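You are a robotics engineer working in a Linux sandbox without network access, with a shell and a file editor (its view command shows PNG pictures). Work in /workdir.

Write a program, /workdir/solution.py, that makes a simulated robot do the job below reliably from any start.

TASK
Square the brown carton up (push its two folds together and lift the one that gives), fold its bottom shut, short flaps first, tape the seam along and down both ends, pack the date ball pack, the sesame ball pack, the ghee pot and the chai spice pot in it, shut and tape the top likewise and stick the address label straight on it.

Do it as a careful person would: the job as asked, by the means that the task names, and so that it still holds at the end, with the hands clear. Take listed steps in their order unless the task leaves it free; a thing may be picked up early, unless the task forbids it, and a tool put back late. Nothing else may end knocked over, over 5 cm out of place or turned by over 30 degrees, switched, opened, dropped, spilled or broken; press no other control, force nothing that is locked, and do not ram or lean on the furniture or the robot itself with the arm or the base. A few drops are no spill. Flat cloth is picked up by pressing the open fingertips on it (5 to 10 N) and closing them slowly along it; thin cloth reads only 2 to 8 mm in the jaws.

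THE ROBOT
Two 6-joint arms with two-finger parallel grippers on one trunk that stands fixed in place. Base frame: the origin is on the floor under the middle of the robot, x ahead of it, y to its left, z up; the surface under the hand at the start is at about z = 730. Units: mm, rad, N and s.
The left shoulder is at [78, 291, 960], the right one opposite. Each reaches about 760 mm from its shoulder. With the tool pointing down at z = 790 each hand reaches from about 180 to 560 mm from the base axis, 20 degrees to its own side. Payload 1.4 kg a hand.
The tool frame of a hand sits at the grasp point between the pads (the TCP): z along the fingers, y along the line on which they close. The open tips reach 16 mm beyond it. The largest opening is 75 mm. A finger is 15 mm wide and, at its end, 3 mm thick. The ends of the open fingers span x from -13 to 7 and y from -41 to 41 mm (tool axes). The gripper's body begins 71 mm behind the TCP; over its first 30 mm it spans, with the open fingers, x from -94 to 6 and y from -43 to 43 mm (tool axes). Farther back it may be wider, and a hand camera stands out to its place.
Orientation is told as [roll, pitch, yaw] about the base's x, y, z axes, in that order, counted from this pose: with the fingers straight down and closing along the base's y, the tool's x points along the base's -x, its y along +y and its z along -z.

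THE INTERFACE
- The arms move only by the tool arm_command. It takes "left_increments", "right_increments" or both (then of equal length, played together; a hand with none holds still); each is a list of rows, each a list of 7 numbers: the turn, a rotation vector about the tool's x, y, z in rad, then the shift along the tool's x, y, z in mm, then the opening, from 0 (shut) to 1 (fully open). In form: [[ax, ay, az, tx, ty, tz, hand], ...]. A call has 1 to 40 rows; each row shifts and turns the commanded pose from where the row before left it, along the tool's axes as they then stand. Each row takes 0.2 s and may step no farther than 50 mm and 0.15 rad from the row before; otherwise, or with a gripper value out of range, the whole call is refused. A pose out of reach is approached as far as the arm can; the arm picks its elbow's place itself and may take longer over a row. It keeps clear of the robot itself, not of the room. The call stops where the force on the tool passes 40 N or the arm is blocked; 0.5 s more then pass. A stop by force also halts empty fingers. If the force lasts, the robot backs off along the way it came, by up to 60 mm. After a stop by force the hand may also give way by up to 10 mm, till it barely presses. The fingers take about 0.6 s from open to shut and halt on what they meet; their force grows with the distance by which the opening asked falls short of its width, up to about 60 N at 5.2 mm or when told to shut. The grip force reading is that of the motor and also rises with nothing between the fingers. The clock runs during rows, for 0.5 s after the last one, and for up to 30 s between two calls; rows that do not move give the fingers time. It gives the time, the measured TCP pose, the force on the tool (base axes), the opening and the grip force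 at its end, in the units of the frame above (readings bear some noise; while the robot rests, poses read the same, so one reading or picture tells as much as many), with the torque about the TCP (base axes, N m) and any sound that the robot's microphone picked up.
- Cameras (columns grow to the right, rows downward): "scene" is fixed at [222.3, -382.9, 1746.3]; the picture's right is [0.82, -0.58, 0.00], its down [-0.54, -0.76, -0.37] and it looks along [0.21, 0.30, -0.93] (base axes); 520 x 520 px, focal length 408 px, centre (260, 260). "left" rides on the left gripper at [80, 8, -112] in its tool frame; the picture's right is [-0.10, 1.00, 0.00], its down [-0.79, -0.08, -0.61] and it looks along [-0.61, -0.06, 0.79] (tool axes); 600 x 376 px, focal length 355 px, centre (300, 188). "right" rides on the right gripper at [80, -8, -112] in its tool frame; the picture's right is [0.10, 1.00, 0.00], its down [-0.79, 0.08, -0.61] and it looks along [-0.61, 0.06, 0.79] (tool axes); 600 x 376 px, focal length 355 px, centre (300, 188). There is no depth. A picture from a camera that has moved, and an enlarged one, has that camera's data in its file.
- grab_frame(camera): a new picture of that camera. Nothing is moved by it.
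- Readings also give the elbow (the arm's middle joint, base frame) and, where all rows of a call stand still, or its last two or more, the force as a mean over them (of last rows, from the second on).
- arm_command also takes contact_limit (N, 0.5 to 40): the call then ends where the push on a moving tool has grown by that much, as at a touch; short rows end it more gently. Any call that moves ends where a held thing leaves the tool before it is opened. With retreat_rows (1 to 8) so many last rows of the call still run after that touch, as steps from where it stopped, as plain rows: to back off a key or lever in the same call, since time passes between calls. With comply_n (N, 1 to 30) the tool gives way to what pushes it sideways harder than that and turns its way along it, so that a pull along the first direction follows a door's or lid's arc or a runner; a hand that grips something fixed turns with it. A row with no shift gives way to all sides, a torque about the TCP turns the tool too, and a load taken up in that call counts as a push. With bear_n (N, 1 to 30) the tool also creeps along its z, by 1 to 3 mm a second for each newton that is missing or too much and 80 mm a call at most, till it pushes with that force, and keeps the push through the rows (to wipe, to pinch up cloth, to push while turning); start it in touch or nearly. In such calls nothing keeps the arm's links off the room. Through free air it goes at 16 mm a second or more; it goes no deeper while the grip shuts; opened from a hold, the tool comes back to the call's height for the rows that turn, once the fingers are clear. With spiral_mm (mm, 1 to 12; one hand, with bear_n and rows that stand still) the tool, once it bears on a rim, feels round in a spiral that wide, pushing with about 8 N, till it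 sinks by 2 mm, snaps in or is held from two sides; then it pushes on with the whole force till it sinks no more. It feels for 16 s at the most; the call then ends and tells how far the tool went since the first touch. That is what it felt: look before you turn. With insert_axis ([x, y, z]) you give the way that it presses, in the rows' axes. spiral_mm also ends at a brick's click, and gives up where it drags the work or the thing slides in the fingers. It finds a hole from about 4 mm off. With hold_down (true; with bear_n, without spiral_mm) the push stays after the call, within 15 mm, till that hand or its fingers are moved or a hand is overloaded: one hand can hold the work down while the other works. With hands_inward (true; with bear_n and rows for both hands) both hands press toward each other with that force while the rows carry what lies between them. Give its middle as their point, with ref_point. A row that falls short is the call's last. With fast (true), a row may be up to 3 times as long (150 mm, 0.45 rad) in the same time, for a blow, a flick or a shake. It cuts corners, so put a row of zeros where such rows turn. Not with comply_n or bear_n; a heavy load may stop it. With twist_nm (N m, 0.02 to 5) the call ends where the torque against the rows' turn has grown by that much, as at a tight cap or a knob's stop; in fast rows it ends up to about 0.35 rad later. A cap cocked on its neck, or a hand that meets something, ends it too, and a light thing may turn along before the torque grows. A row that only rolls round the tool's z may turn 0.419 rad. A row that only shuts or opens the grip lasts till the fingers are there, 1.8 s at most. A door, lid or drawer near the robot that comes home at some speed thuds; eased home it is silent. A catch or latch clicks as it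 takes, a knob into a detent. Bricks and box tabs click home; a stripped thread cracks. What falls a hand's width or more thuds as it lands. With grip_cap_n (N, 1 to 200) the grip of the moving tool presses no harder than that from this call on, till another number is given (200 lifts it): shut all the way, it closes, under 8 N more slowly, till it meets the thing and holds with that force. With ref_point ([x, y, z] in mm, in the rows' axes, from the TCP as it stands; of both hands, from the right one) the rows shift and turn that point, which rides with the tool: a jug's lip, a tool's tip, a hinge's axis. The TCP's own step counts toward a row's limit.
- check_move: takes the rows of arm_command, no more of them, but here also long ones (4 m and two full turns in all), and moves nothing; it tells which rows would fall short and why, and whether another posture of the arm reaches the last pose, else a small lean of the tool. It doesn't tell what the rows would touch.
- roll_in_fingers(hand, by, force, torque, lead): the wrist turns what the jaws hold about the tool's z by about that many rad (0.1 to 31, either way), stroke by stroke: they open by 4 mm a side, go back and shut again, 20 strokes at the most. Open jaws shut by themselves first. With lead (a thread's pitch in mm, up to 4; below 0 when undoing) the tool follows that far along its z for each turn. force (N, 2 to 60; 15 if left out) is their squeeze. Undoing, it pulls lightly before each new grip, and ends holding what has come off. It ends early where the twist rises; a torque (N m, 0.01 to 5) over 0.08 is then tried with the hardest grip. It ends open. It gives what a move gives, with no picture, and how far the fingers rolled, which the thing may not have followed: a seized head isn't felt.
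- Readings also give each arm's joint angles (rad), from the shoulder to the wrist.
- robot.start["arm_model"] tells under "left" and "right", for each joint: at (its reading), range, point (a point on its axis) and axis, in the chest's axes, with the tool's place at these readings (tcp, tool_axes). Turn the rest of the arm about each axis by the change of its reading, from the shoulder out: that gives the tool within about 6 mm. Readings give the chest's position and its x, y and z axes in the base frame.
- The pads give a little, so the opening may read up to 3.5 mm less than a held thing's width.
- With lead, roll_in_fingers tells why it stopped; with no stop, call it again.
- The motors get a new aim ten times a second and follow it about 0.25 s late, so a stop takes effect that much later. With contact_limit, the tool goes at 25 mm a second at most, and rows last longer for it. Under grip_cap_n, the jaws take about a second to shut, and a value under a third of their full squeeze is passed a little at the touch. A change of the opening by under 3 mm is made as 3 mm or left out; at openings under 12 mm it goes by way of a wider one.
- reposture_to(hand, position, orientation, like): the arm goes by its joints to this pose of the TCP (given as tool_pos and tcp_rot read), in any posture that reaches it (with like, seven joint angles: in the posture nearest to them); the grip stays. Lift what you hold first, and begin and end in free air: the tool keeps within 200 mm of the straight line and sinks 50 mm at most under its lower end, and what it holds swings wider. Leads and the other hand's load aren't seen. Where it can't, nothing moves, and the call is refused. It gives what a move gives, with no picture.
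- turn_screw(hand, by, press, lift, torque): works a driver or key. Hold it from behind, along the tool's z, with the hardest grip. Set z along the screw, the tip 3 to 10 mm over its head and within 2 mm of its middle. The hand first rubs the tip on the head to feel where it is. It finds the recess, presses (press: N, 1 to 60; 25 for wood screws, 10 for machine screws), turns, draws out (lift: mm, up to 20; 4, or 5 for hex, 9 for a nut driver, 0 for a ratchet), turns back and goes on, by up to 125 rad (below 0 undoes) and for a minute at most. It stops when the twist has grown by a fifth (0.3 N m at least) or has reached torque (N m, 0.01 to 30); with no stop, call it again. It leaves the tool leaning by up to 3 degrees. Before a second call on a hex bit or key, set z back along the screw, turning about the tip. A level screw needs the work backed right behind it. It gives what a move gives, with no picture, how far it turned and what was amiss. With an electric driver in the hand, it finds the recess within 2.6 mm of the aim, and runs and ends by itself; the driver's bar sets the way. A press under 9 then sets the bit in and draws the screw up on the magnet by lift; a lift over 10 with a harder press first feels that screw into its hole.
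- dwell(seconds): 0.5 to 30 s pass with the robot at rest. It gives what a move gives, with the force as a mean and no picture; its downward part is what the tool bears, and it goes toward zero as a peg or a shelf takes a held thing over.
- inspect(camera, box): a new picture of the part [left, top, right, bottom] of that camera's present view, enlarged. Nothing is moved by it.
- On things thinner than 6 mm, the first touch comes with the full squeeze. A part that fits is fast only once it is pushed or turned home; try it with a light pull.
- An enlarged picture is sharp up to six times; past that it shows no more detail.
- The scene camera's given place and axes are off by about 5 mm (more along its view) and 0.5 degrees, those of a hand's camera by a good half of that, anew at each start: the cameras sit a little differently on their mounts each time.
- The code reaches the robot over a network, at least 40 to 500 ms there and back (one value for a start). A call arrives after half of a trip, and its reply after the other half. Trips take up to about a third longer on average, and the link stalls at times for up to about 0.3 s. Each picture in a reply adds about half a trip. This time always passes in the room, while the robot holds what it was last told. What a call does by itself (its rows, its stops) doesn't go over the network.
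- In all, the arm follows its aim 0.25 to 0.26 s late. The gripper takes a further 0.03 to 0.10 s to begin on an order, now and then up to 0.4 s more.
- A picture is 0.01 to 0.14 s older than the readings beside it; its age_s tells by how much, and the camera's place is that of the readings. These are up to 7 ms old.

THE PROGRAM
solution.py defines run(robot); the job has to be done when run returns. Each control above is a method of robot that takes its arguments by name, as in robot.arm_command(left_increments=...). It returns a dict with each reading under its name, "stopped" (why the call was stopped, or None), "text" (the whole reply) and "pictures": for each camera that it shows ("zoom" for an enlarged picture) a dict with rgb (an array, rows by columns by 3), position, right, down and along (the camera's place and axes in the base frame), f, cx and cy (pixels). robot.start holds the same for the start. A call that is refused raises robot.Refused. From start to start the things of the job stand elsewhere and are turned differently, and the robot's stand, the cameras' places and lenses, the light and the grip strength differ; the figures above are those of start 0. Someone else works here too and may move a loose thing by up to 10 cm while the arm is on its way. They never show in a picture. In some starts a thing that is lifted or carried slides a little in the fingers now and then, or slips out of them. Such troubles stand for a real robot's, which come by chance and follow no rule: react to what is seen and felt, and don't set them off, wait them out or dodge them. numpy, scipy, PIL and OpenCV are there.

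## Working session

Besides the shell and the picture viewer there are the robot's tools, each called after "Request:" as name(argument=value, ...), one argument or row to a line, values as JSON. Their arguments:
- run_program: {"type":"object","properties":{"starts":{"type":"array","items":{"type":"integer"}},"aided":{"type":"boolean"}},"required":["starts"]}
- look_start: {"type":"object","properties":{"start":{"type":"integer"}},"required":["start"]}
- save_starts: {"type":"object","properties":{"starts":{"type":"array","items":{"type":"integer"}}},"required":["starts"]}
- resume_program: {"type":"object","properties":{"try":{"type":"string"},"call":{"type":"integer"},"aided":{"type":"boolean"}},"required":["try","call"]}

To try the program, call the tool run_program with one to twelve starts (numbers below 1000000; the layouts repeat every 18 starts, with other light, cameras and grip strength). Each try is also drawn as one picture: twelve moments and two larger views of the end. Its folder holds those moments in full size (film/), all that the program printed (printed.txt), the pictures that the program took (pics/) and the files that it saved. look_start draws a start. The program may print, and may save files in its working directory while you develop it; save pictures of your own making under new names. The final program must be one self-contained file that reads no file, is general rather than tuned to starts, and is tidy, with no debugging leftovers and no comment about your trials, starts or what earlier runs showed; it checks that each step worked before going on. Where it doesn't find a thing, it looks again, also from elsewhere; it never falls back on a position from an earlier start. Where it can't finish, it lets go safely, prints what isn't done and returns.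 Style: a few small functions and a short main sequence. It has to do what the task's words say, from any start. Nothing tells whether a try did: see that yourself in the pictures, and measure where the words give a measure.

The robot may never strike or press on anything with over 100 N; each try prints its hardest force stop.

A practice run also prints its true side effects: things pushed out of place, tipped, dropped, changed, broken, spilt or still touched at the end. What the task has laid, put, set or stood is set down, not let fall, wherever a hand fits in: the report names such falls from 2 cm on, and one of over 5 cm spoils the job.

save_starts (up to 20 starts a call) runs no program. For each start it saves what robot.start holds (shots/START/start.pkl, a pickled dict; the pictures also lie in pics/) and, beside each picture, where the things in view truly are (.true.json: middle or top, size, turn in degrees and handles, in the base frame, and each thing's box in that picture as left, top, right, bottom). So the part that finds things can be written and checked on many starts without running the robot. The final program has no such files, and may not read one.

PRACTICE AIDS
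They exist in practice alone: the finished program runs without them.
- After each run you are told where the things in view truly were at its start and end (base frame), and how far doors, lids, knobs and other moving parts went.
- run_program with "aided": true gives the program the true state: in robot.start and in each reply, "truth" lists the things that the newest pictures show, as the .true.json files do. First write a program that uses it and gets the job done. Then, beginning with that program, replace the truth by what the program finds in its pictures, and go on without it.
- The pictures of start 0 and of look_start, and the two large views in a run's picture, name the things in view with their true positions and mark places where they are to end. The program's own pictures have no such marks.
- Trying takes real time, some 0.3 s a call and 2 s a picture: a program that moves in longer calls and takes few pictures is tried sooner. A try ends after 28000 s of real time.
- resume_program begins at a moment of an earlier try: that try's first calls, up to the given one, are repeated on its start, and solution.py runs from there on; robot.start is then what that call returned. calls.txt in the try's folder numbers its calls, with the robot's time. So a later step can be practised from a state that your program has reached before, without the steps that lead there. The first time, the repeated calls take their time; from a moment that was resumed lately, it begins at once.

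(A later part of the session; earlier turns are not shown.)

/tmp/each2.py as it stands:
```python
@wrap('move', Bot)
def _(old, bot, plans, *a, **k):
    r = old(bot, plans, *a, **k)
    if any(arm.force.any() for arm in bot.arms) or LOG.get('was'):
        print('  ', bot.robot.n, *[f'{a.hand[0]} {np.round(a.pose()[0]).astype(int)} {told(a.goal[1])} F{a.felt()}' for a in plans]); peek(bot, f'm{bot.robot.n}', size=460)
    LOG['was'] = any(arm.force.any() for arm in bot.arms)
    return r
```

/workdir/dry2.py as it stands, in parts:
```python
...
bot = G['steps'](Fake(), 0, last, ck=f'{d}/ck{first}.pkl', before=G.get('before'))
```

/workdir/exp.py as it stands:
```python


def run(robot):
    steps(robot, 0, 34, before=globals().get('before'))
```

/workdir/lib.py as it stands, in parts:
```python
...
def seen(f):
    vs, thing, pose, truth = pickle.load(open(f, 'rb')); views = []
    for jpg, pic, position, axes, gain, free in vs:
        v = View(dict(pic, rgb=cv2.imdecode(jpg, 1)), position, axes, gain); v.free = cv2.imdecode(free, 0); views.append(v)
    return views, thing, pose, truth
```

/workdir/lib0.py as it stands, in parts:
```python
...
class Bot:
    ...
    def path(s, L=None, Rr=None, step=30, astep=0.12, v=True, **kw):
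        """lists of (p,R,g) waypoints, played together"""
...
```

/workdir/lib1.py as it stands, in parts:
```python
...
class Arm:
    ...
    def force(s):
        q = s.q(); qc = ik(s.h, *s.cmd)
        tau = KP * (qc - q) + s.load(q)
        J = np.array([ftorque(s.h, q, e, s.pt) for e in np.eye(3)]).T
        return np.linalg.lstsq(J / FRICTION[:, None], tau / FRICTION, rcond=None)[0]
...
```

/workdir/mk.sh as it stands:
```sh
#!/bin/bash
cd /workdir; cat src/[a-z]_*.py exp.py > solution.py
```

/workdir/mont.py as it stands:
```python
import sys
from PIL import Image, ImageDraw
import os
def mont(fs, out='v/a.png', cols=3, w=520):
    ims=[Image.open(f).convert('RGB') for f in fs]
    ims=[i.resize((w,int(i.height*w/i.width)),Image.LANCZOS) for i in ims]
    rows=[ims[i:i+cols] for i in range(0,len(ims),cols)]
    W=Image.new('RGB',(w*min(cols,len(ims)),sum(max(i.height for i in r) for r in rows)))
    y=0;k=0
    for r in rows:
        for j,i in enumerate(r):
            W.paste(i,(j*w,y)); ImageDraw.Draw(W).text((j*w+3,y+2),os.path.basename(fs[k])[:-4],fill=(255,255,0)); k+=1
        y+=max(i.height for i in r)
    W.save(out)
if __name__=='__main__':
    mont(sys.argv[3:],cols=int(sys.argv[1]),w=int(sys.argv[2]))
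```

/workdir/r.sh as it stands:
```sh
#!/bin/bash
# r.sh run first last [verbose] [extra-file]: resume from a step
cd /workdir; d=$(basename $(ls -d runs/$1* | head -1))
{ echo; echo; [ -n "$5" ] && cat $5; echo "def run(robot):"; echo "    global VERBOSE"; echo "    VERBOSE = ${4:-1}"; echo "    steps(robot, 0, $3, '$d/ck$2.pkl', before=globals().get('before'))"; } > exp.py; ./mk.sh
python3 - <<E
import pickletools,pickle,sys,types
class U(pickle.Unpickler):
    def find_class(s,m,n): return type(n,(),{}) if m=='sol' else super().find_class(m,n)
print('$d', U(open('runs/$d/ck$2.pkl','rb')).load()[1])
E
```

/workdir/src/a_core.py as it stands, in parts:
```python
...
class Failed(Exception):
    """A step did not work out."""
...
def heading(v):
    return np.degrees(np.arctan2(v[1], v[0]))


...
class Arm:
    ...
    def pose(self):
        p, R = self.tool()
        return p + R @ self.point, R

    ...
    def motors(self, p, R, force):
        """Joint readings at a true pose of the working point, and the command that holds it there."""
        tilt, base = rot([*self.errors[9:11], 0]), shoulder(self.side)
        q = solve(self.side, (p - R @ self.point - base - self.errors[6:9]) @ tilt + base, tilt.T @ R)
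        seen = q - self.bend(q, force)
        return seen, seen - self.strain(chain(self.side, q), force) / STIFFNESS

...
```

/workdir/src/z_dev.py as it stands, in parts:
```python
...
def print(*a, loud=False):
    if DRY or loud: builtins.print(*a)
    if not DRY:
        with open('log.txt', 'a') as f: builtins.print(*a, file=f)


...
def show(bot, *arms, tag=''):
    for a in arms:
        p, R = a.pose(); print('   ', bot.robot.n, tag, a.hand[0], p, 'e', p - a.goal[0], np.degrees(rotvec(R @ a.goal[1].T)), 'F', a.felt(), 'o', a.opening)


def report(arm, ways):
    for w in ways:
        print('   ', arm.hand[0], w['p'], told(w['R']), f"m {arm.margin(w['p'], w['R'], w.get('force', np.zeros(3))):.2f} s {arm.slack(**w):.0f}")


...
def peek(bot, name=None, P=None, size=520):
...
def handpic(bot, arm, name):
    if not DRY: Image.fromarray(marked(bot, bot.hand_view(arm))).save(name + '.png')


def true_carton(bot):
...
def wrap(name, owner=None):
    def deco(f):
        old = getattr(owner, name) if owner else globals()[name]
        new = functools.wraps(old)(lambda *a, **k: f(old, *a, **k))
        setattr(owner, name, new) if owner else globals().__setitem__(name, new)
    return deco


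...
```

```bash
cd /workdir && for s in 0 4 6 15; do echo "=== $s"; sed -n '/#5 /,$p' runs/090_start$s/log.txt | grep -v "see " | cut -c1-170 | head -48; done | head -150
```

```text
=== 0
#5 lay ready @146 t384 cpu 10 m 0.16 s 11 g 24 
  T 176  c[ 410 -103  809] d[4 0 0] r[2 0 0] w84.3 up[0 -0 0 0] dn[1 -0 ? 0]
#6 crease left @167 t474 cpu 7 m 0.16 s -3l[326 -72 789] g 24 
  T 216  c[ 416 -101  809] d[ 4 -1  0] r[1 0 0] w86.1 up[40 -0 0 0] dn[1 -0 ? 0]
#7 crease right @209 t532 cpu 8 m 0.16 s 2 g 17 
  T 247  c[ 418 -103  809] d[6 1 0] r[1 1 0] w83.8 up[39 33 -2 -1] dn[1 -0 1 ?]
#8 stand up @240 t591 cpu 15 m 0.16 s 2 g 26 
  T 272  c[ 456 -106  856] d[ -1 -12   0] r[0 0 3] w83.8 up[39 33 -2 -1] dn[1 -0 ? ?]
  T 279  c[ 456 -106  856] d[10  1  0] r[ 0  0 -2] w83.8 up[39 33 -2 -1] dn[1 -0 ? ?]
  T 286  c[ 456 -106  856] d[-9  0  0] r[ 0  0 -2] w83.8 up[39 33 -2 -1] dn[1 -0 ? ?]
  T 293  c[ 456 -106  856] d[-10   0   0] r[ 0  0 -1] w83.8 up[39 33 -2 -1] dn[1 -0 ? ?]
#9 fold the short flaps @265 t722 cpu 48 m 0.14 s -2r[ 492 -140  887] g 15 
  T 335 s9 c[ 453 -107  856] d[-9  2  0] r[ 0  0 -2] w87.5 up[61 94 -1 -1] dn[1 -0 ? ?]
#10 look @335 t736 cpu 1 m 0.16 s 999 g 27 
  T 343  c[ 454 -107  856] d[-3 -2  0] r[0 0 0] w87.5 up[61 94 -1 -1] dn[1 ? ? 0]
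#11 fold the near flap @338 t791 cpu 3 m 0.15 s -1r[ 370 -101  959] g 26 
  T 373 s11 c[ 452 -111  856] d[-4  1  0] r[ 0  0 -1] w87.4 up[99 94 90 -0] dn[1 ? 2 -1]
#12 fold the far flap @373 t836 cpu 3 m 0.15 s 5 g 20 
  T 407 s12 c[ 450 -112  856] d[-4  4  0] r[0 0 0] w87.6 up[89 94 53 51] dn[1 ? 2 ?]
#13 look @407 t854 cpu 1 m 0.16 s 999 g 47 
#14 straighten @411 t854 cpu 0 m 9.00 s 999 g 999 
  T 428  c[ 450 -113  856] d[-6  2  0] r[ 0  0 -2] w87.6 up[89 94 53 51] dn[1 ? ? ?]
  !! 432 stopped in row 7 (left hand): the arm was blocked (hand on something outside); the commanded pose is now the measured one
  !! 433 stopped in row 22 (left hand): the arm was blocked (hand on something outside); the commanded pose is now the measured one
  !! 434 stopped in row 22 (left hand): the arm was blocked (hand on something outside); the commanded pose is now the measured one
  !! 435 stopped in row 22 (left hand): the arm was blocked (hand on something outside); the commanded pose is now the measured one
  FAILED a hand is held up ['tape_seam:1522', 'follow:739'] step 15
    435  l [416.  -68.9 931.9] e [0. 0. 0.] [0. 0. 0.] F [0.1 0.  0. ] o 45.8
    435  r [ 481.  -497.8  769.2] e [-44.7  -6.1 -79.8] [-2.9 13.2 -0.1] F [-3.7  0.1 14.2] o 21.8
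#15 tape @411 t908 cpu 5 m 0.15 s 24 g 32  rips 0 snaps 0
  T 436 s15 c[ 451 -118  856] d[-10   5   0] r[ 0  0 -2] w87.5 up[89 94 76 71] dn[1 ? ? -0]
=== 4
#5 lay ready @171 t399 cpu 10 m 0.18 s 5 g 26 
  T 199  c[ 417 -118  804] d[12  2 -5] r[6 3 0] w75.8 up[0 -0 0 0] dn[1 ? 0 0]
#6 crease left @190 t496 cpu 7 m 0.18 s -7l[338 -95 789] g 25 <<<
  T 249  c[ 428 -134  808] d[-2  1 -1] r[1 0 0] w86.5 up[42 -0 0 0] dn[1 ? ? 0]
#7 crease right @242 t552 cpu 9 m 0.18 s 1 g 23 
  T 280  c[ 432 -135  809] d[0 3 0] r[1 1 1] w84.7 up[41 33 -1 -1] dn[1 -0 ? ?]
#8 stand up @273 t610 cpu 15 m 0.18 s 1 g 24 
  T 308  c[ 456 -113  856] d[1 8 0] r[0 0 0] w84.7 up[41 33 -1 -1] dn[1 -0 1 ?]
  T 315  c[ 456 -113  856] d[-10   3   0] r[ 0  0 -1] w84.7 up[41 33 -1 -1] dn[1 -0 1 ?]
  T 322  c[ 456 -113  856] d[-12   5   0] r[ 0  0 -2] w84.7 up[41 33 -1 -1] dn[1 -0 1 ?]
#9 fold the short flaps @300 t715 cpu 34 m 0.09 s 3 g 19 
  T 365 s9 c[ 452 -110  856] d[-8  5  0] r[ 0  0 -2] w87.4 up[60 95 -1 -2] dn[1 -0 1 ?]
#10 look @365 t734 cpu 1 m 0.06 s 999 g 11 
  T 374  c[ 453 -110  856] d[-8  2  0] r[0 0 0] w87.4 up[60 95 -1 -2] dn[1 ? ? 0]
#11 fold the near flap @369 t789 cpu 3 m 0.21 s -2r[389 -76 914] g 27 
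  T 409 s11 c[ 452 -115  856] d[-11   6   0] r[0 0 0] w87.4 up[101 95 91 -0] dn[1 ? 2 -2]
#12 fold the far flap @409 t826 cpu 3 m 0.17 s 6 g 21 
  T 438 s12 c[ 449 -117  856] d[-10  10   0] r[0 0 1] w87.4 up[89 95 53 49] dn[1 ? 2 ?]
#13 look @438 t843 cpu 1 m 0.18 s 999 g 34 
#14 straighten @442 t843 cpu 0 m 9.00 s 999 g 999 
  T 458  c[ 449 -117  856] d[-9  7  0] r[ 0  0 -1] w87.4 up[89 95 53 49] dn[1 ? ? ?]
  !! 499 heard: rip, rip
  !! 506 heard: rip, rip, rip
  !! 533 heard: snap
#15 tape @442 t1016 cpu 10 m 0.11 s 6 g 23  rips 17 snaps 1
#16 look @544 t1016 cpu 1 m 9.00 s 999 g 999 
  T 552  c[ 450 -118  856] d[-6  6  0] r[0 0 0] w87.4 up[90 94 ? 90] dn[1 -0 ? 0]
#17 turn over @545 t1083 cpu 13 m 0.18 s 3 g 21 
#18 straighten @574 t1083 cpu 0 m 9.00 s 999 g 999 
#19 date ball pack @574 t1124 cpu 2 m 0.15 s -3l[ 482 -162  772] g 28 
  T 601 s19 c[ 457 -107  782] d[-7  8  0] r[ 0  0 -2] w87.4 up[1 -0 0 1] dn[? 90 90 ?]
       date  [-20  32 -26] y3 t0
#20 sesame ball pack @601 t1169 cpu 3 m 0.13 s -3l[ 523 -120  797] g 18 
  T 634 s20 c[ 457 -107  782] d[-7  8  0] r[ 0  0 -2] w87.4 up[1 -0 0 1] dn[? 90 ? 90]
       date  [-19  33 -26] y3 t0
       sesam [-19 -38 -26] y-1 t0
#21 pull @634 t1202 cpu 0 m 0.26 s -9l[ 506 -144  758] g 45 <<<
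  T 668 s21 c[ 451 -100  782] d[2 7 0] r[ 0  0 -2] w87.4 up[1 -1 0 1] dn[? 90 90 90]
       date  [ 24  32 -26] y1 t0
       sesam [ 28 -39 -26] y-3 t0
#22 ghee pot @668 t1240 cpu 2 m 0.08 s 5 g 18 
  T 698 s22 c[ 452 -100  782] d[2 7 0] r[ 0  0 -2] w87.4 up[1 -1 0 1] dn[90 ? 90 ?]
       date  [ 24  33 -26] y1 t0
       sesam [ 29 -38 -26] y-3 t0
       ghee  [28 32 14] y29 t0
#23 chai spice pot @698 t1277 cpu 2 m 0.09 s 6 g 21 
  T 726 s23 c[ 451 -100  782] d[2 7 0] r[ 0  0 -2] w87.4 up[1 -1 0 1] dn[90 ? ? 90]
       date  [ 23  33 -26] y1 t0
=== 6
#5 lay ready @169 t393 cpu 10 m 0.18 s 7 g 22 
  T 198  c[ 414 -149  809] d[ 6 -3  0] r[ 2  0 -1] w84.1 up[0 -0 0 0] dn[? -0 ? 0]
#6 crease left @189 t487 cpu 7 m 0.11 s 1 g 24 
  T 244  c[ 423 -150  808] d[ 3 -1 -1] r[1 0 0] w86.1 up[38 -0 0 -0] dn[1 ? ? 0]
#7 crease right @237 t541 cpu 8 m 0.17 s -2r[ 356 -216  789] g 23 
  T 272  c[ 424 -152  809] d[4 1 0] r[1 1 0] w84.7 up[38 33 ? -1] dn[1 -0 ? ?]
#8 stand up @265 t604 cpu 17 m 0.18 s 8 g 26 
  T 299  c[ 430 -196  856] d[-2 -3  0] r[0 0 1] w88.7 up[38 33 -1 -1] dn[1 -0 ? ?]
#9 fold the short flaps @291 t678 cpu 13 m 0.18 s -0r[ 479 -268  854] g 21 
  T 339 s9 c[ 430 -199  856] d[-4 -1  0] r[0 0 0] w87.4 up[60 94 -1 -1] dn[1 -0 ? ?]
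#10 look @339 t693 cpu 1 m 0.15 s 999 g 28 
  T 348  c[ 430 -199  856] d[-2  0  0] r[0 0 0] w87.4 up[60 94 -1 -1] dn[1 ? ? 1]
#11 fold the near flap @343 t752 cpu 3 m 0.19 s -2r[ 377 -159  914] g 24 
  T 382 s11 c[ 433 -199  856] d[-3 -2  0] r[ 0  0 -1] w87.6 up[98 94 90 1] dn[1 ? -0 3]
#12 fold the far flap @382 t796 cpu 2 m 0.30 s 4 g 20 
  T 415 s12 c[ 441 -187  856] d[  2 -16   0] r[ 0  0 -7] w88.7 up[88 94 52 51] dn[1 ? -1 ?]
#13 look @415 t817 cpu 1 m 0.18 s 999 g 33 
  T 426  c[ 441 -187  856] d[-1  1  0] r[0 0 2] w88.7 up[88 94 52 ?] dn[1 2 ? ?]
#14 straighten @419 t858 cpu 8 m 0.18 s 10 g 36 
  T 454  c[ 431 -194  856] d[-1 -4  0] r[ 0  0 -1] w89.1 up[88 94 52 50] dn[1 ? ? ?]
  !! 458 stopped in row 8 (left hand): the arm was blocked (hand on something outside); the commanded pose is now the measured one
  !! 459 stopped in row 23 (left hand): the arm was blocked (hand on something outside); the commanded pose is now the measured one
  !! 460 stopped in row 23 (left hand): the arm was blocked (hand on something outside); the commanded pose is now the measured one
  !! 461 stopped in row 23 (left hand): the arm was blocked (hand on something outside); the commanded pose is now the measured one
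  FAILED a hand is held up ['tape_seam:1522', 'follow:739'] step 15
    461  l [ 395.3 -157.6  933. ] e [0. 0. 0.] [0. 0. 0.] F [-0.  -0.   0.1] o 46.6
    461  r [ 451.3 -514.2  771.4] e [-39.5  -3.4 -77.6] [-2.8 12.7  0.1] F [-4.9 -0.4 15. ] o 21.8
#15 tape @438 t913 cpu 6 m 0.22 s 26 g 38  rips 0 snaps 0
  T 462 s15 c[ 434 -198  856] d[-6 -4  0] r[0 0 0] w89.1 up[89 94 71 74] dn[1 ? ? ?]
=== 15
#5 lay ready @169 t423 cpu 10 m 0.18 s 7 g 25 
  T 198  c[ 413 -102  809] d[11 -2  0] r[2 0 1] w85.4 up[0 -0 0 0] dn[? -0 ? 0]
#6 crease left @189 t517 cpu 7 m 0.16 s -2l[330 -77 789] g 25 
  T 239  c[ 414 -101  809] d[ 8 -1  0] r[1 0 0] w86.3 up[42 -0 0 -0] dn[1 -0 ? 0]
#7 crease right @232 t574 cpu 8 m 0.18 s 2 g 25 
  T 268  c[ 417 -100  809] d[9 0 0] r[1 0 0] w85.7 up[42 33 -0 -1] dn[1 -0 ? ?]
#8 stand up @261 t636 cpu 16 m 0.18 s -3r[ 545 -176  917] g 28 
  T 295  c[452 -98 856] d[ 7 -2  0] r[0 0 0] w85.6 up[41 33 -0 -1] dn[1 -0 ? ?]
#9 fold the short flaps @287 t719 cpu 12 m 0.20 s 1 g 18 
  T 337 s9 c[ 457 -104  856] d[-1 -1  0] r[0 0 1] w88.0 up[60 96 -1 -1] dn[1 -0 ? ?]
#10 look @337 t740 cpu 1 m 0.06 s 999 g 17 
  T 346  c[ 457 -104  856] d[ 1 -1  0] r[0 0 1] w88.0 up[60 96 -1 -1] dn[1 ? ? 0]
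#11 fold the near flap @341 t797 cpu 2 m 0.19 s -2r[398 -80 914] g 29 
  T 378 s11 c[ 459 -104  856] d[ 0 -2  0] r[0 0 0] w87.4 up[102 96 91 1] dn[1 ? -0 1]
#12 fold the far flap @378 t832 cpu 3 m 0.17 s 6 g 21 
  T 401 s12 c[ 457 -106  856] d[0 1 0] r[0 0 1] w87.4 up[89 96 53 48] dn[1 ? 2 ?]
#13 look @401 t850 cpu 1 m 0.18 s 999 g 43 
  T 413  c[ 457 -106  856] d[ 6 -2  0] r[0 0 2] w87.4 up[89 96 53 48] dn[1 -0 ? ?]
  T 420  c[ 457 -106  856] d[ 2 -4  0] r[0 0 0] w87.4 up[89 96 53 48] dn[1 -0 ? ?]
#14 straighten @405 t922 cpu 16 m 0.11 s 8 g 8r[ 554 -199  863] 
  T 449  c[444 -94 856] d[ 6 -4  0] r[ 0  0 -1] w87.5 up[89 96 53 47] dn[1 ? ? ?]
  !! 491 heard: rip, rip
  !! 495 heard: rip, rip
  !! 497 heard: rip, rip
  !! 527 heard: snap
#15 tape @432 t1118 cpu 10 m 0.12 s 4 g 18  rips 17 snaps 1
#16 look @538 t1118 cpu 1 m 9.00 s 999 g 999 
  T 546  c[442 -95 856] d[ 5 -1  0] r[0 0 0] w87.5 up[90 96 ? 90] dn[1 -0 ? 0]
#17 turn over @539 t1191 cpu 13 m 0.18 s 8 g 23 
#18 straighten @568 t1191 cpu 0 m 9.00 s 999 g 999 
  FAILED the date ball pack does not stay in its place ['pack:1588', 'approach:877'] step 19
    596  l [284.  405.3 968.7] e [ 1.9  1.8 -1.3] [-0.   0.2  0.2] F [ 0.1 -0.1  0.7] o 61.6
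    596  r [ -28.8 -527.2  970.3] e [ 2.9 -0.1  0.3] [-0.2 -0.2  0.3] F [-0.3  0.2 -0.1] o 0.0
#19 date ball pack @568 t1242 cpu 17 m 0.18 s 999 g 44 
```

```bash
cd /workdir && python3 mont.py 3 520 runs/090_start0/s15.png runs/090_start6/s15.png runs/090_start4/s26.png runs/090_start9/s1.png runs/090_start12/s6.png runs/090_start13/s5.png
```

```text
(no output)
```

View /workdir/v/a.png

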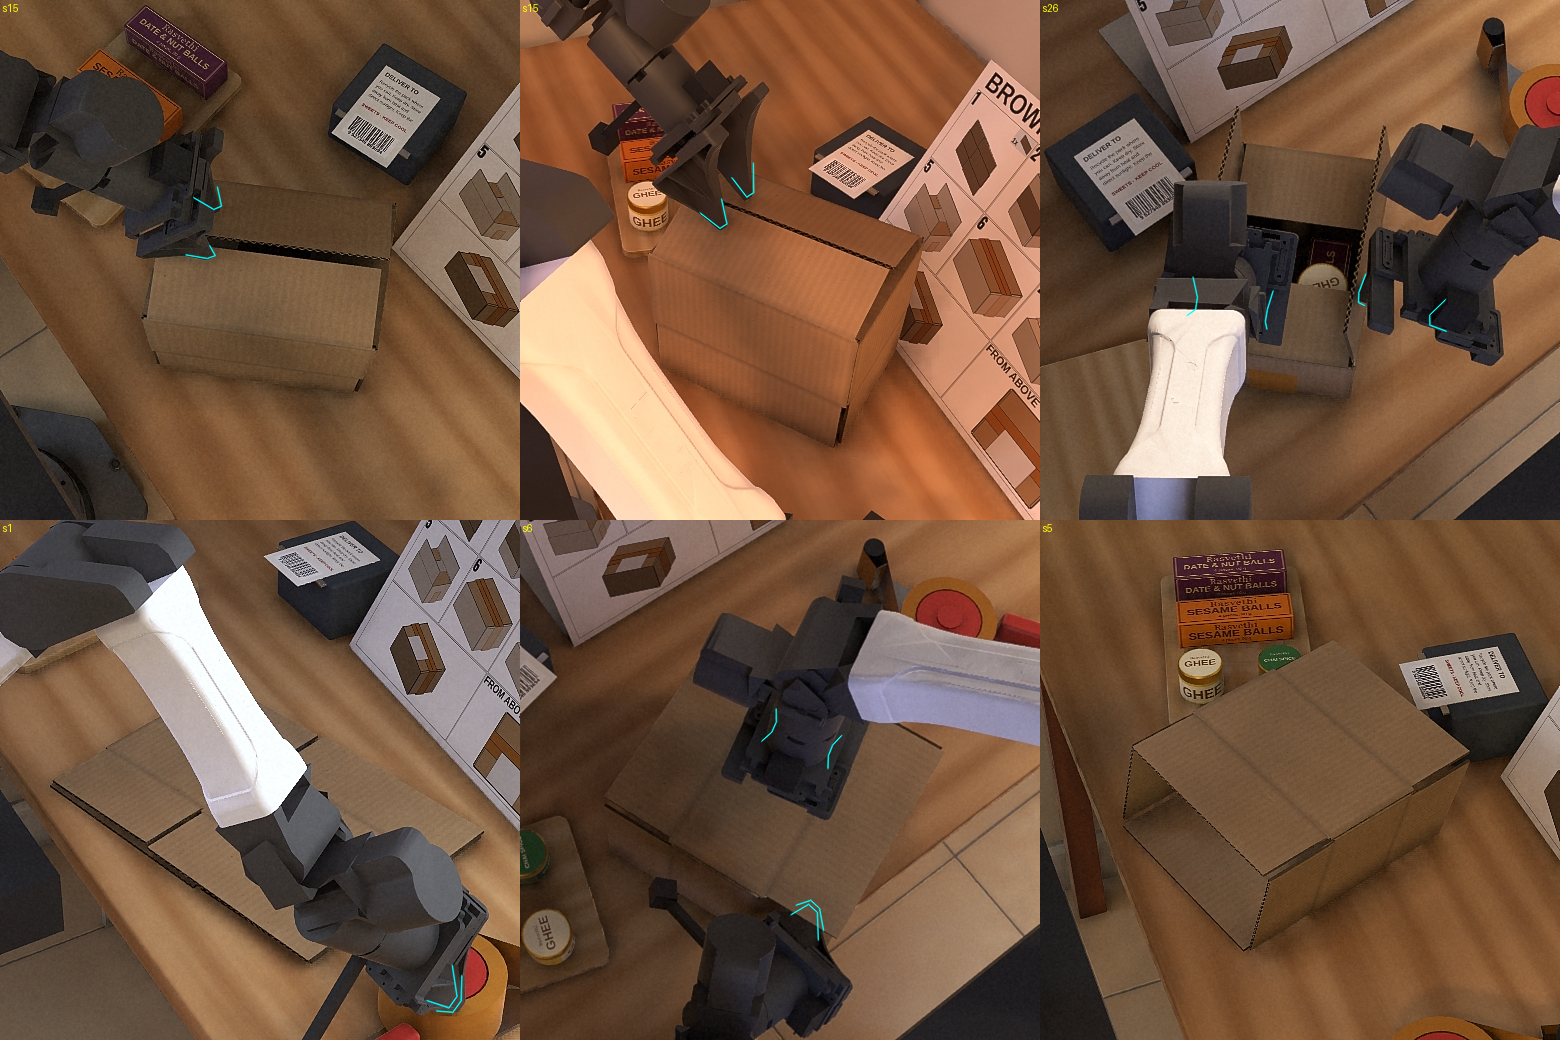

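```bash
cd /workdir
sed -n '/#23 /,$p' runs/090_start4/log.txt | grep -v "^       " | cut -c1-170; cat dry2.py; cat > /tmp/h1.py <<'E'
@wrap('hold_flaps')
def _(old, bot, others):
    r = old(bot, others); report(bot.left, r[bot.left])
    print([np.abs(np.subtract(*bot.left.motors(w['p'], w['R'], w['force']))).max().round(2) for w in r[bot.left]]); raise Failed('x')
E
for s in 0 6 4 15; do python3 dry2.py 090_start$s 15 15 /tmp/h1.py | head -7; done
```

```text
#23 chai spice pot @698 t1277 cpu 2 m 0.09 s 6 g 21 
  T 726 s23 c[ 451 -100  782] d[2 7 0] r[ 0  0 -2] w87.4 up[1 -1 0 1] dn[90 ? ? 90]
  see 735 carton sure 1.5 [450 -93 782 133] moved [-8  4  0 -2]
  T 735  c[ 451 -100  782] d[-6  4  0] r[0 0 0] w87.4 up[1 -1 0 1] dn[90 90 ? ?]
#24 fold the short flaps @726 t1360 cpu 12 m 0.19 s 1 g 24 
  T 782 s24 c[ 450 -101  782] d[-6  5  0] r[ 0  0 -1] w87.4 up[58 97 0 0] dn[90 90 ? ?]
  see 786 carton sure 1.8 [449 -94 782 132] moved [-1 -1  0 -1]
#25 look @782 t1378 cpu 1 m 0.18 s 999 g 28 
  see 791 carton sure 1.9 [449 -96 782 131] moved [ 0 -2  0 -1]
  T 791  c[ 450 -100  782] d[-4  2  0] r[1 0 1] w87.4 up[58 97 0 0] dn[90 ? ? 90]
  !! 815 stopped in row 1 (left hand): the arm was blocked (hand on something outside); the commanded pose is now the measured one
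  FAILED a hand is held up ['fold_near_flap:1344', 'follow:739'] step 26
    815  l [418.1 -26.3 837.6] e [0. 0. 0.] [0. 0. 0.] F [-0.1  0.1  0.2] o 61.9
    815  r [360.9 -93.  892.6] e [0. 0. 0.] [0. 0. 0.] F [-0.   0.1 -0. ] o 65.8
#26 fold the near flap @786 t1423 cpu 2 m 0.21 s -0r[361 -90 889] g 24 
  T 816 s26 c[ 457 -100  782] d[-9 -3  0] r[0 0 1] w87.5 up[88 97 9 0] dn[90 ? 90 90]
"""dry2.py RUN first last [hooks]: dry run from a checkpoint of a real run"""
import sys, pickle, numpy as np, os, glob, time
os.chdir('/workdir'); src = ''.join(open(f).read() for f in sorted(glob.glob('src/[a-z]_*.py')))
d = os.path.basename(sorted(glob.glob(f'runs/{sys.argv[1]}*'))[0]); first, last = map(int, sys.argv[2:4]); N = int(d.split('start')[1]) % 18
os.makedirs('/tmp/dry/x', exist_ok=True)
G = {'__name__': 'dry'}; exec(compile(src, '/workdir/solution.py', 'exec'), G); G['DRY'] = True; G['VERBOSE'] = int(os.environ.get('V', 0))
t = open('dry.py').read(); exec(t[t.index('    class Fake'):t.index('    def survey')].replace('\n    ', '\n')[4:])
if len(sys.argv) > 4: exec(open(sys.argv[4]).read(), G)
os.chdir('/tmp/dry/x')
bot = G['steps'](Fake(), 0, last, ck=f'{d}/ck{first}.pkl', before=G.get('before'))
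    l [403.2 -65.5 980. ] tilt 45 az -43 yaw -43 m 1.04 s 11
    l [403.2 -65.5 950. ] tilt 45 az -43 yaw -43 m 1.14 s 28
    l [403.2 -65.5 935. ] tilt 45 az -43 yaw -43 m 1.11 s 26
    l [403.2 -65.5 922. ] tilt 45 az -43 yaw -43 m 1.05 s 24
    l [403.2 -65.5 910. ] tilt 45 az -43 yaw -43 m 0.99 s 26
[np.float64(0.0), np.float64(0.02), np.float64(0.09), np.float64(0.18), np.float64(0.27)]
  FAILED x ['tape_seam:1522', 'approach:869'] step 15
    l [ 394.7 -145.9  980. ] tilt 45 az -53 yaw -53 m 0.82 s 12
    l [ 394.7 -145.9  950. ] tilt 45 az -53 yaw -53 m 0.93 s 29
    l [ 394.7 -145.9  935. ] tilt 45 az -53 yaw -53 m 0.98 s 26
    l [ 394.7 -145.9  922. ] tilt 45 az -53 yaw -53 m 0.99 s 25
    l [ 394.7 -145.9  910. ] tilt 45 az -53 yaw -53 m 0.94 s 26
[np.float64(0.0), np.float64(0.01), np.float64(0.09), np.float64(0.18), np.float64(0.27)]
  FAILED x ['tape_seam:1522', 'approach:869'] step 15
    l [401.8 -68.9 980. ] tilt 45 az -42 yaw -42 m 1.05 s 11
    l [401.8 -68.9 950. ] tilt 45 az -42 yaw -42 m 1.15 s 29
    l [401.8 -68.9 935. ] tilt 45 az -42 yaw -42 m 1.13 s 26
    l [401.8 -68.9 922. ] tilt 45 az -42 yaw -42 m 1.07 s 24
    l [401.8 -68.9 910. ] tilt 45 az -42 yaw -42 m 1.01 s 25
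[np.float64(0.0), np.float64(0.02), np.float64(0.09), np.float64(0.18), np.float64(0.27)]
  FAILED x ['tape_seam:1522', 'approach:869'] step 15
    l [403.1 -59.6 980. ] tilt 45 az -43 yaw -43 m 1.08 s 11
    l [403.1 -59.6 950. ] tilt 45 az -43 yaw -43 m 1.13 s 28
    l [403.1 -59.6 935. ] tilt 45 az -43 yaw -43 m 1.06 s 26
    l [403.1 -59.6 922. ] tilt 45 az -43 yaw -43 m 0.99 s 24
    l [403.1 -59.6 910. ] tilt 45 az -43 yaw -43 m 0.93 s 26
[np.float64(0.0), np.float64(0.01), np.float64(0.09), np.float64(0.18), np.float64(0.27)]
  FAILED x ['tape_seam:1522', 'approach:869'] step 15
```

```bash
cd /workdir && cat > /tmp/h2.py <<'E'
@wrap('move', Bot)
def _(old, bot, plans, *a, **k):
    r = old(bot, plans, *a, **k)
    if bot.left.force.any() or not r:
        show(bot, *bot.arms); peek(bot, f'm{bot.robot.n}', bot.left.pose()[0], size=240); handpic(bot, bot.left, f'h{bot.robot.n}')
    if not r: raise Failed('stop')
    return r
E
./r.sh 090_start0 15 15 1 /tmp/h2.py
```

```text
090_start0 411
```

Request:
resume_program(
  try="090_start0",
  call=411,
  aided=true,
)

```text
start 0: the program ran to its end; ended at 892 s after 29 calls; force stops 0; side effects: post carton back bottom is still touched; post carton front bottom is still touched; post gun is still touched; picture: runs/091_start0/film.png
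truly, at the start (base frame, mm): brown carton middle [407.0, -113.0, 732.0], turned -91.0 degrees; date ball pack middle [558.0, 227.0, 761.0], turned -75.0 degrees; brown carton inside top [362.0, -112.0, 808.0], turned -91.0 degrees; sesame ball pack middle [476.0, 205.0, 761.0], turned -75.0 degrees; ghee pot middle [373.0, 224.0, 763.0], turned -75.0 degrees; chai spice pot middle [396.0, 137.0, 761.0], turned -75.0 degrees; address label middle [694.0, -15.0, 805.0], turned -72.0 degrees; brown carton left bottom flap middle [323.0, -77.0, 738.0], turned to 0.0 degrees (shut 90.0, open 0.0); brown carton front bottom flap middle [318.0, -112.0, 732.0], turned to 0.0 degrees (shut 90.0, open 0.0); brown carton left wall middle [408.0, -78.0, 738.0], turned to 2.0 degrees (shut 90.0, open 0.0); brown carton back bottom flap middle [316.0, -262.0, 741.0], turned to 0.0 degrees (shut 90.0, open 0.0); brown carton back wall middle [405.0, -263.0, 741.0], turned to 178.0 degrees (shut 90.0, open 0.0); brown carton left top flap middle [493.0, -79.0, 738.0], turned to 0.0 degrees (shut 90.0, open 0.0); brown carton front top flap middle [496.0, -115.0, 732.0], turned to 0.0 degrees (shut 90.0, open 0.0); order board middle [461.0, 201.0, 736.0], turned -75.0 degrees; brown carton back top flap middle [493.0, -265.0, 741.0], turned to 0.0 degrees (shut 90.0, open 0.0)
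truly, at the end (base frame, mm): brown carton middle [397.0, -168.0, 856.0], turned -44.0 degrees; date ball pack middle [558.0, 227.0, 761.0], turned -75.0 degrees; brown carton inside top [450.0, -113.0, 901.0], turned -44.0 degrees; sesame ball pack middle [476.0, 205.0, 761.0], turned -75.0 degrees; address label middle [694.0, -15.0, 805.0], turned -72.0 degrees; brown carton left bottom flap middle [398.0, -65.0, 904.0], turned to 89.3 degrees (shut 90.0, open 0.0); red tape gun middle [366.0, -496.0, 837.0], turned 19.0 degrees; brown carton front bottom flap middle [423.0, -141.0, 916.0], turned to 75.8 degrees (shut 90.0, open 0.0); brown carton back bottom flap middle [482.0, -88.0, 917.0], turned to 75.3 degrees (shut 90.0, open 0.0); brown carton left wall middle [371.0, -38.0, 856.0], turned to 87.5 degrees (shut 90.0, open 0.0); brown carton back wall middle [508.0, -61.0, 856.0], turned to 92.5 degrees (shut 90.0, open 0.0); brown carton right bottom flap middle [507.0, -165.0, 900.0], turned to 94.3 degrees (shut 90.0, open 0.0); brown carton left top flap middle [372.0, -38.0, 772.0], turned to 0.9 degrees (shut 90.0, open 0.0); brown carton front top flap middle [398.0, -167.0, 768.0], turned to 1.7 degrees (shut 90.0, open 0.0); brown carton right wall middle [533.0, -192.0, 856.0], turned to 87.5 degrees (shut 90.0, open 0.0); brown carton back top flap middle [507.0, -62.0, 768.0], turned to 1.4 degrees (shut 90.0, open 0.0)
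truly, parts that move: brown carton left bottom flap turns from 90 (shut) to 0 (open) degrees: 0 at the start, 0 to 104.3 on the way, 89.3 at the end; brown carton front bottom flap turns from 90 (shut) to 0 (open) degrees: 0 at the start, -3.6 to 90.6 on the way, 75.8 at the end; brown carton left wall turns from 90 (shut) to 0 (open) degrees: 2 at the start, 2 to 135 on the way, 87.5 at the end; brown carton back bottom flap turns from 90 (shut) to 0 (open) degrees: 0 at the start, -3.4 to 90.3 on the way, 75.3 at the end; brown carton back wall turns from 90 (shut) to 0 (open) degrees: 178 at the start, 45 to 178 on the way, 92.5 at the end; brown carton left top flap turns from 90 (shut) to 0 (open) degrees: 0 at the start, 0 to 3.4 on the way, 0.9 at the end; brown carton front top flap turns from 90 (shut) to 0 (open) degrees: 0 at the start, 0 to 10.7 on the way, 1.7 at the end; brown carton back top flap turns from 90 (shut) to 0 (open) degrees: 0 at the start, -2.1 to 7.5 on the way, 1.4 at the end
  FAILED stop ['tape_seam:1522', 'follow:734'] step 15
```

```bash
cd /workdir && tail -n 22 runs/091_start0/log.txt | grep -v " r \[" | cut -c1-170; ls runs/091_start0/*.png; cd runs/091_start0; python3 /workdir/mont.py 4 390 $(ls $PWD/m4*.png | tail -4) $(ls $PWD/h4*.png | tail -4)
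```

```text
  see 416 tape g sure 2.0 [ 376 -492  759   19] moved [ 2 -1  0 -1]
  see 427 carton sure 1.4 [ 446 -106  856  137] moved [0 0 0 0]
  T 427  c[ 450 -113  856] d[-7  2  0] r[ 0  0 -2] w87.6 up[89 94 53 51] dn[1 ? ? ?]
    428  l [403.3 -64.  947.5] e [ 0.9  1.8 -2.5] [0.3 0.2 0.2] F [ 0.   0.1 -0.8] o 75.0
  T 429 m428 c[ 450 -113  856] d[-7  2  0] r[ 0  0 -2] w87.6 up[89 94 53 52] dn[1 ? ? ?]
    431  l [402.4 -63.1 932.4] e [-0.1  2.7 -2.6] [0.7 0.1 0.4] F [ 0.1 -0.8 -6.4] o 65.1
  T 432 m431 c[ 449 -113  856] d[-6  2  0] r[ 0  1 -2] w87.6 up[89 94 72 71] dn[1 ? 2 ?]
    434  l [403.  -62.6 918.4] e [ 0.6  3.2 -3.6] [0.7 0.  0.3] F [ -0.2  -1.  -12.5] o 53.7
  T 435 m434 c[ 449 -113  856] d[-6  2  0] r[ 0  1 -2] w87.5 up[90 94 90 90] dn[1 ? 2 ?]
  !! 437 stopped in row 7 (left hand): the arm was blocked (hand on something outside); the commanded pose is now the measured one
    437  l [413.2 -72.1 930.7] e [0. 0. 0.] [0. 0. 0.] F [-0.1 -0.  -0.1] o 45.8
  T 438 m437 c[ 452 -115  856] d[-10   3   0] r[ 0  1 -2] w87.5 up[89 94 76 75] dn[1 ? 2 ?]
  FAILED stop ['tape_seam:1522', 'follow:734'] step 15
    439  l [413.2 -72.1 930.7] e [0. 0. 0.] [0. 0. 0.] F [-0.1 -0.  -0.1] o 45.8
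#15 tape @411 t891 cpu 6 m 0.14 s 25 g 32  rips 0 snaps 0
  T 440 s15 c[ 452 -115  856] d[-10   3   0] r[ 0  1 -2] w87.5 up[89 94 76 75] dn[1 ? 2 ?]
runs/091_start0/film.png
runs/091_start0/h429.png
runs/091_start0/h432.png
runs/091_start0/h435.png
runs/091_start0/h438.png
runs/091_start0/m428.png
runs/091_start0/m431.png
runs/091_start0/m434.png
runs/091_start0/m437.png
runs/091_start0/s15.pngTraceback (most recent call last):
  File "/workdir/mont.py", line 16, in <module>
    mont(sys.argv[3:],cols=int(sys.argv[1]),w=int(sys.argv[2]))
    ~~~~^^^^^^^^^^^^^^^^^^^^^^^^^^^^^^^^^^^^^^^^^^^^^^^^^^^^^^^
  File "/workdir/mont.py", line 14, in mont
    W.save(out)
    ~~~~~~^^^^^
    fp = builtins.open(filename, "w+b")
FileNotFoundError: [Errno 2] No such file or directory: 'v/a.png'
```

View /workdir/v/a.png

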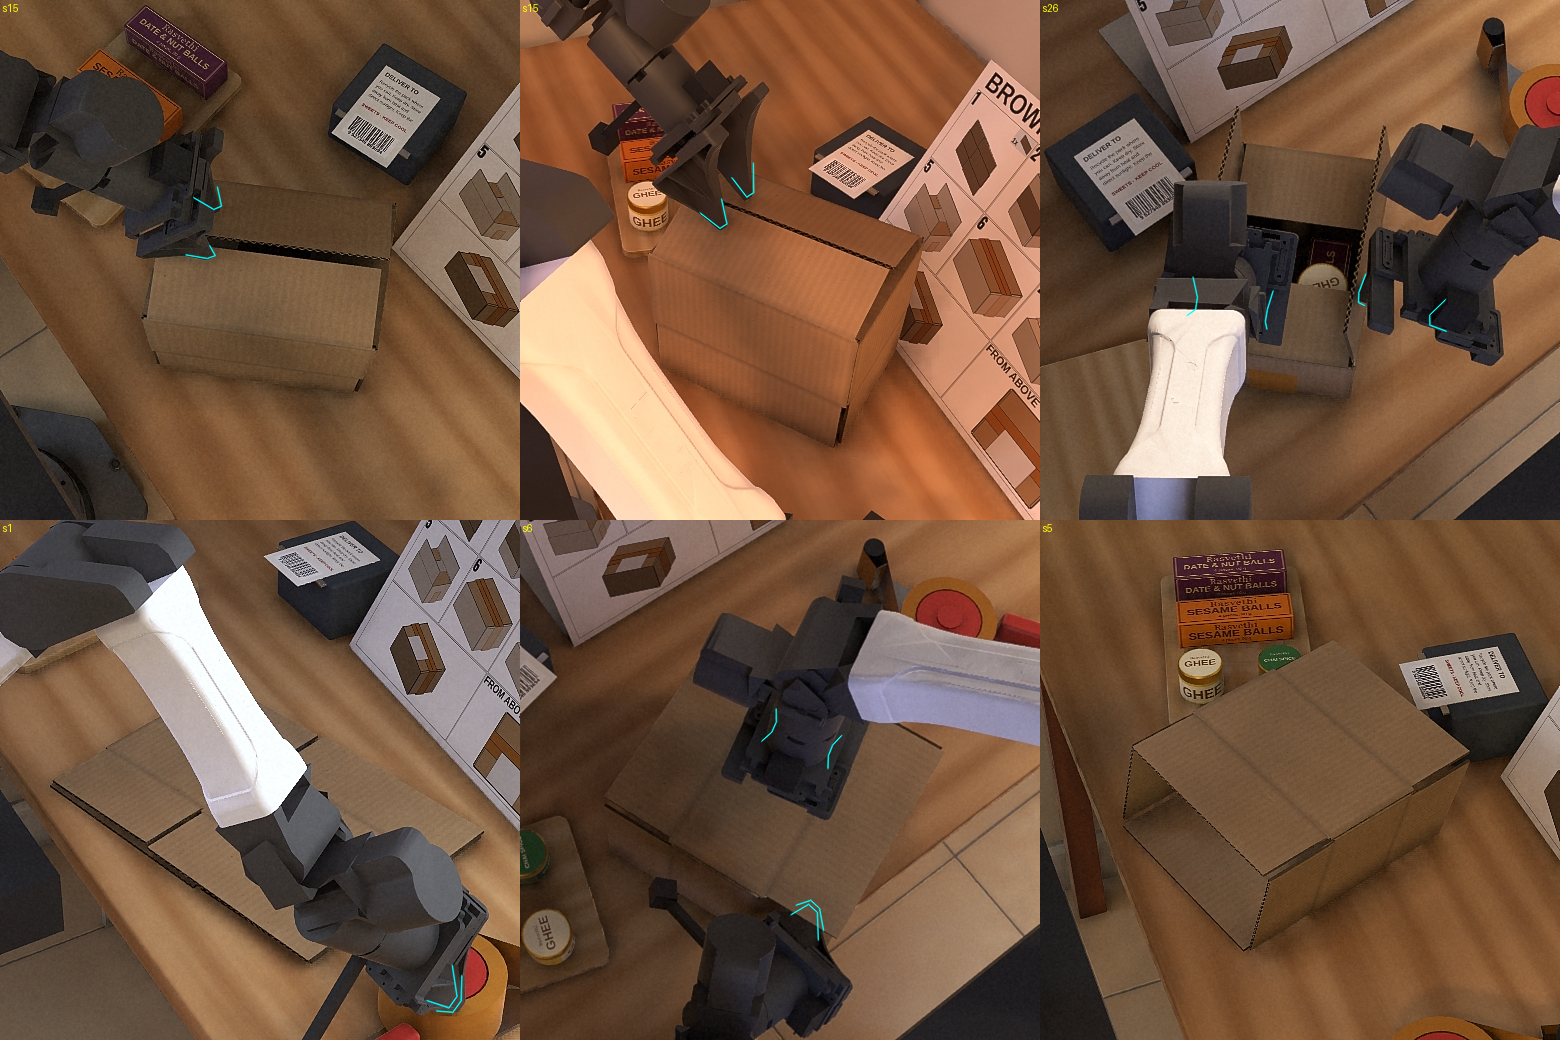

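```bash
cd /workdir && grep -h '!!' runs/0[789]*/log.txt | grep -v "heard" | sed 's/!! [0-9]*//; s/row [0-9]*/row N/; s/[0-9]\+/N/g' | sort | uniq -c | sort -rn | head -20; grep -l "reach" runs/0[789]*/log.txt; sed -n '/#5 /,$p' runs/090_start12/log.txt | cut -c1-150; python3 mont.py 2 780 runs/090_start15/fit573.jpg runs/090_start12/fit181.jpg runs/090_start0/fit279.jpg runs/090_start0/fit286.jpg
```

```text
     20    stopped in row N (left hand): the arm was blocked (hand on something outside); the commanded pose is now the measured one
      4    stopped in row N (right hand): the arm was blocked (hand on something outside); the commanded pose is now the measured one
      2    stopped in row N (left hand): the arm was blocked; the commanded pose is now the measured one
      1    stopped in row N (right hand): the held thing left the tool; the commanded pose is now the measured one
      1    stopped in row N (left hand): the force on the tool passed its limit at N N (the readings are from after the stop); the commanded pose is now the mea
#5 lay ready @150 t372 cpu 11 m 0.18 s 9 g 34 
  see 181 carton sure 1.3 [ 420 -116  809  109] moved [ 2 -6  0  0]
  T 181  c[ 418 -109  806] d[ 8  0 -3] r[4 2 0] w80.8 up[0 -0 0 0] dn[0 ? 0 0]
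  FAILED a hand is held up ['crease_short_flap:1291', 'follow:739'] step 6
    199  l [307.  -72.1 802.9] e [ 11.2 -11.7  13.9] [-2.7 -3.4  0.1] F [ 4.  -3.7 -0.3] o 0.0
    199  r [ 433.6 -145.1  887.6] e [ 0.5  8.4 -0.4] [ 1.2 -0.2  0. ] F [ -1.9   3.9 -18.8] o 52.7
#6 crease left @172 t422 cpu 6 m 0.19 s 2 g 25 
  T 200 s6 c[ 422 -107  808] d[ 9 -4 -1] r[1 0 3] w88.8 up[50 -0 0 0] dn[0 ? 0 0]
```

View /workdir/v/a.png

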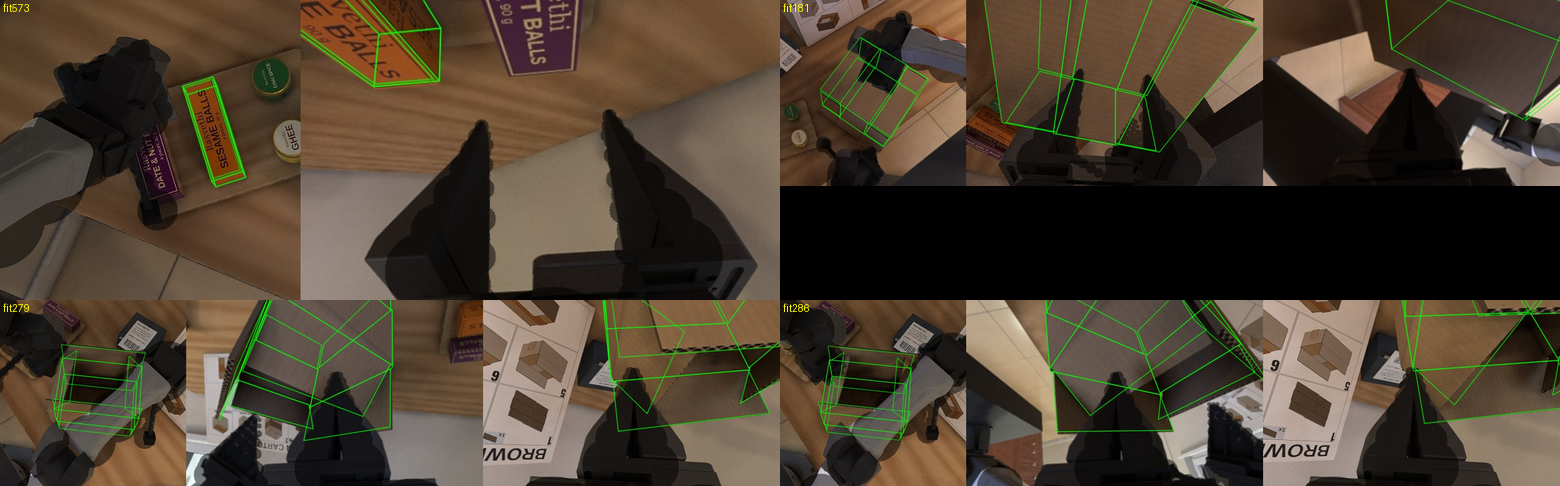

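```bash
cd /workdir && cat lib.py && cat > /tmp/st.py <<'E'
import sys; sys.path.insert(0, '/workdir')
from lib import *
import glob, re
class B: pass
def truth_of(thing, pose, truth):
    b = B(); b.carton = thing; b.robot = B(); b.robot.truth = truth
    return true_carton(b)
if __name__ == '__main__':
  for d in sorted(glob.glob('/workdir/runs/090*')):
    print(d[-10:])
    for f in sorted(glob.glob(d + '/see*.pkl'), key=lambda f: int(re.findall(r'see(\d+)', f)[0])):
        views, thing, pose, truth = seen(f)
        if not isinstance(thing, Carton) or not truth: continue
        x = truth_of(thing, pose, truth)
        if x: print('  ', f.split('/')[-1][3:-4], len(views), 'L' if thing.stance[2, 2] < .5 else 'U', np.round(x[0] - pose[:3]).astype(int)[:2], round((heading(x[1][:, 0]) - pose[3] + 90) % 180 - 90), x[3], end=';')
    print()
E
python3 /tmp/st.py
```

```text
import os, glob, pickle, sys
os.environ['OMP_NUM_THREADS'] = '1'
src = ''.join(open(f).read() for f in sorted(glob.glob('/workdir/src/[a-z]_*.py')))
exec(compile(src, '/workdir/solution.py', 'exec'), globals())
DRY = True; register()
class _R:
    start = {}; Refused = KeyError
def ck(run, k):
    d = os.path.basename(sorted(glob.glob(f'/workdir/runs/{run}*'))[0]); return restore(_R(), f'{d}/ck{k}.pkl')[0]
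def seen(f):
    vs, thing, pose, truth = pickle.load(open(f, 'rb')); views = []
    for jpg, pic, position, axes, gain, free in vs:
        v = View(dict(pic, rgb=cv2.imdecode(jpg, 1)), position, axes, gain); v.free = cv2.imdecode(free, 0); views.append(v)
    return views, thing, pose, truth
090_start0Traceback (most recent call last):
  File "/tmp/st.py", line 15, in <module>
    if x: print('  ', f.split('/')[-1][3:-4], len(views), 'L' if thing.stance[2, 2] < .5 else 'U', np.round(x[0] - pose[:3]).astype(int)[:2], round((heading(x[1][:, 0]) - pose[3] + 90) % 180 - 90), x[3], end=';')
          ~~~~~^^^^^^^^^^^^^^^^^^^^^^^^^^^^^^^^^^^^^^^^^^^^^^^^^^^^^^^^^^^^^^^^^^^^^^^^^^^^^^^^^^^^^^^^^^^^^^^^^^^^^^^^^^^^^^^^^^^^^^^^^^^^^^^^^^^^^^^^^^^^^^^^^^^^^^^^^^^^^^^^^^^^^^^^^^^^^^^^^^^^^^^^^^^^^^^^^^^^^
TypeError: print() got an unexpected keyword argument 'end'
```

```bash
cd /workdir && echo "print = builtins.print" >> lib.py && python3 /tmp/st.py
```

```text
090_start0
   153 3 L [1 1] 0 86.6;   176 3 L [-1  4] 0 84.3;   216 3 L [0 5] 0 86.1;   247 3 L [-3  6] 0 83.8;   272 3 U [10  8] 3 83.8;   279 3 U [-8  6] -2 83.8;   286 3 U [ 6 -6] -2 83.8;   293 3 U [ 7 -7] -1 83.8;   343 2 U [4 0] 0 87.5;   428 2 U [ 3 -6] -2 87.6;
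90_start12
   157 3 L [ 1 -6] 0 87.2;   181 3 L [-3  8] 0 80.8;
90_start13
   179 3 L [-1  3] 0 85.8;   201 3 L [-3 28] -1 71.4;   208 3 L [-8 35] 0 68.3;   221 3 L [-5 59] -2 55.8;   234 3 L [-11  50] -2 55.3;
90_start14
   173 3 L [ 1 -4] 0 86.5;   194 3 L [-3 19] -1 67.8;   239 3 L [-9 25] -3 47.9;   249 3 L [ 27 -51] -1 47.9;   256 3 L [-6 26] -5 57.7;   266 3 L [-16 133] 21 57.8;
90_start15
   176 3 L [-1  8] 0 88.5;   198 3 L [-2 11] 1 85.4;   239 3 L [-1  7] 0 86.3;   268 3 L [-3  8] 0 85.7;   295 3 U [-4  6] 0 85.6;   346 2 U [0 2] 1 88.0;   413 3 U [-3  6] 2 87.4;   420 3 U [1 4] 0 87.4;   449 2 U [-1  7] -1 87.5;   546 3 U [-2  4] 0 87.5;
090_start4
   178 3 L [ 0 -4] 0 84.7;   199 3 L [-6 11] 0 75.8;   249 3 L [ 0 -2] 0 86.5;   280 3 L [-3 -1] 1 84.7;   308 3 U [-6 -5] 0 84.7;   315 3 U [ 6 -9] -1 84.7;   322 3 U [  6 -12] -2 84.7;   374 2 U [ 5 -7] 0 87.4;   458 2 U [  2 -11] -1 87.4;   552 3 U [ 0 -9] 0 87.4;   735 3 U [ 1 -7] 0 87.4;   791 2 U [ 1 -5] 1 87.4;
090_start6
   176 3 L [3 0] 0 84.7;   198 3 L [3 6] -1 84.1;   244 3 L [1 3] 0 86.1;   272 3 L [-1  4] 0 84.7;   299 3 U [3 0] 1 88.7;   348 2 U [ 1 -1] 0 87.4;   426 3 U [-1 -1] 2 88.7;   454 2 U [4 2] -1 89.1;
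090_start9
```

```bash
cd /workdir && ./r.sh 090_start14 5 5 1 /tmp/each2.py
```

```text
090_start14 166
```

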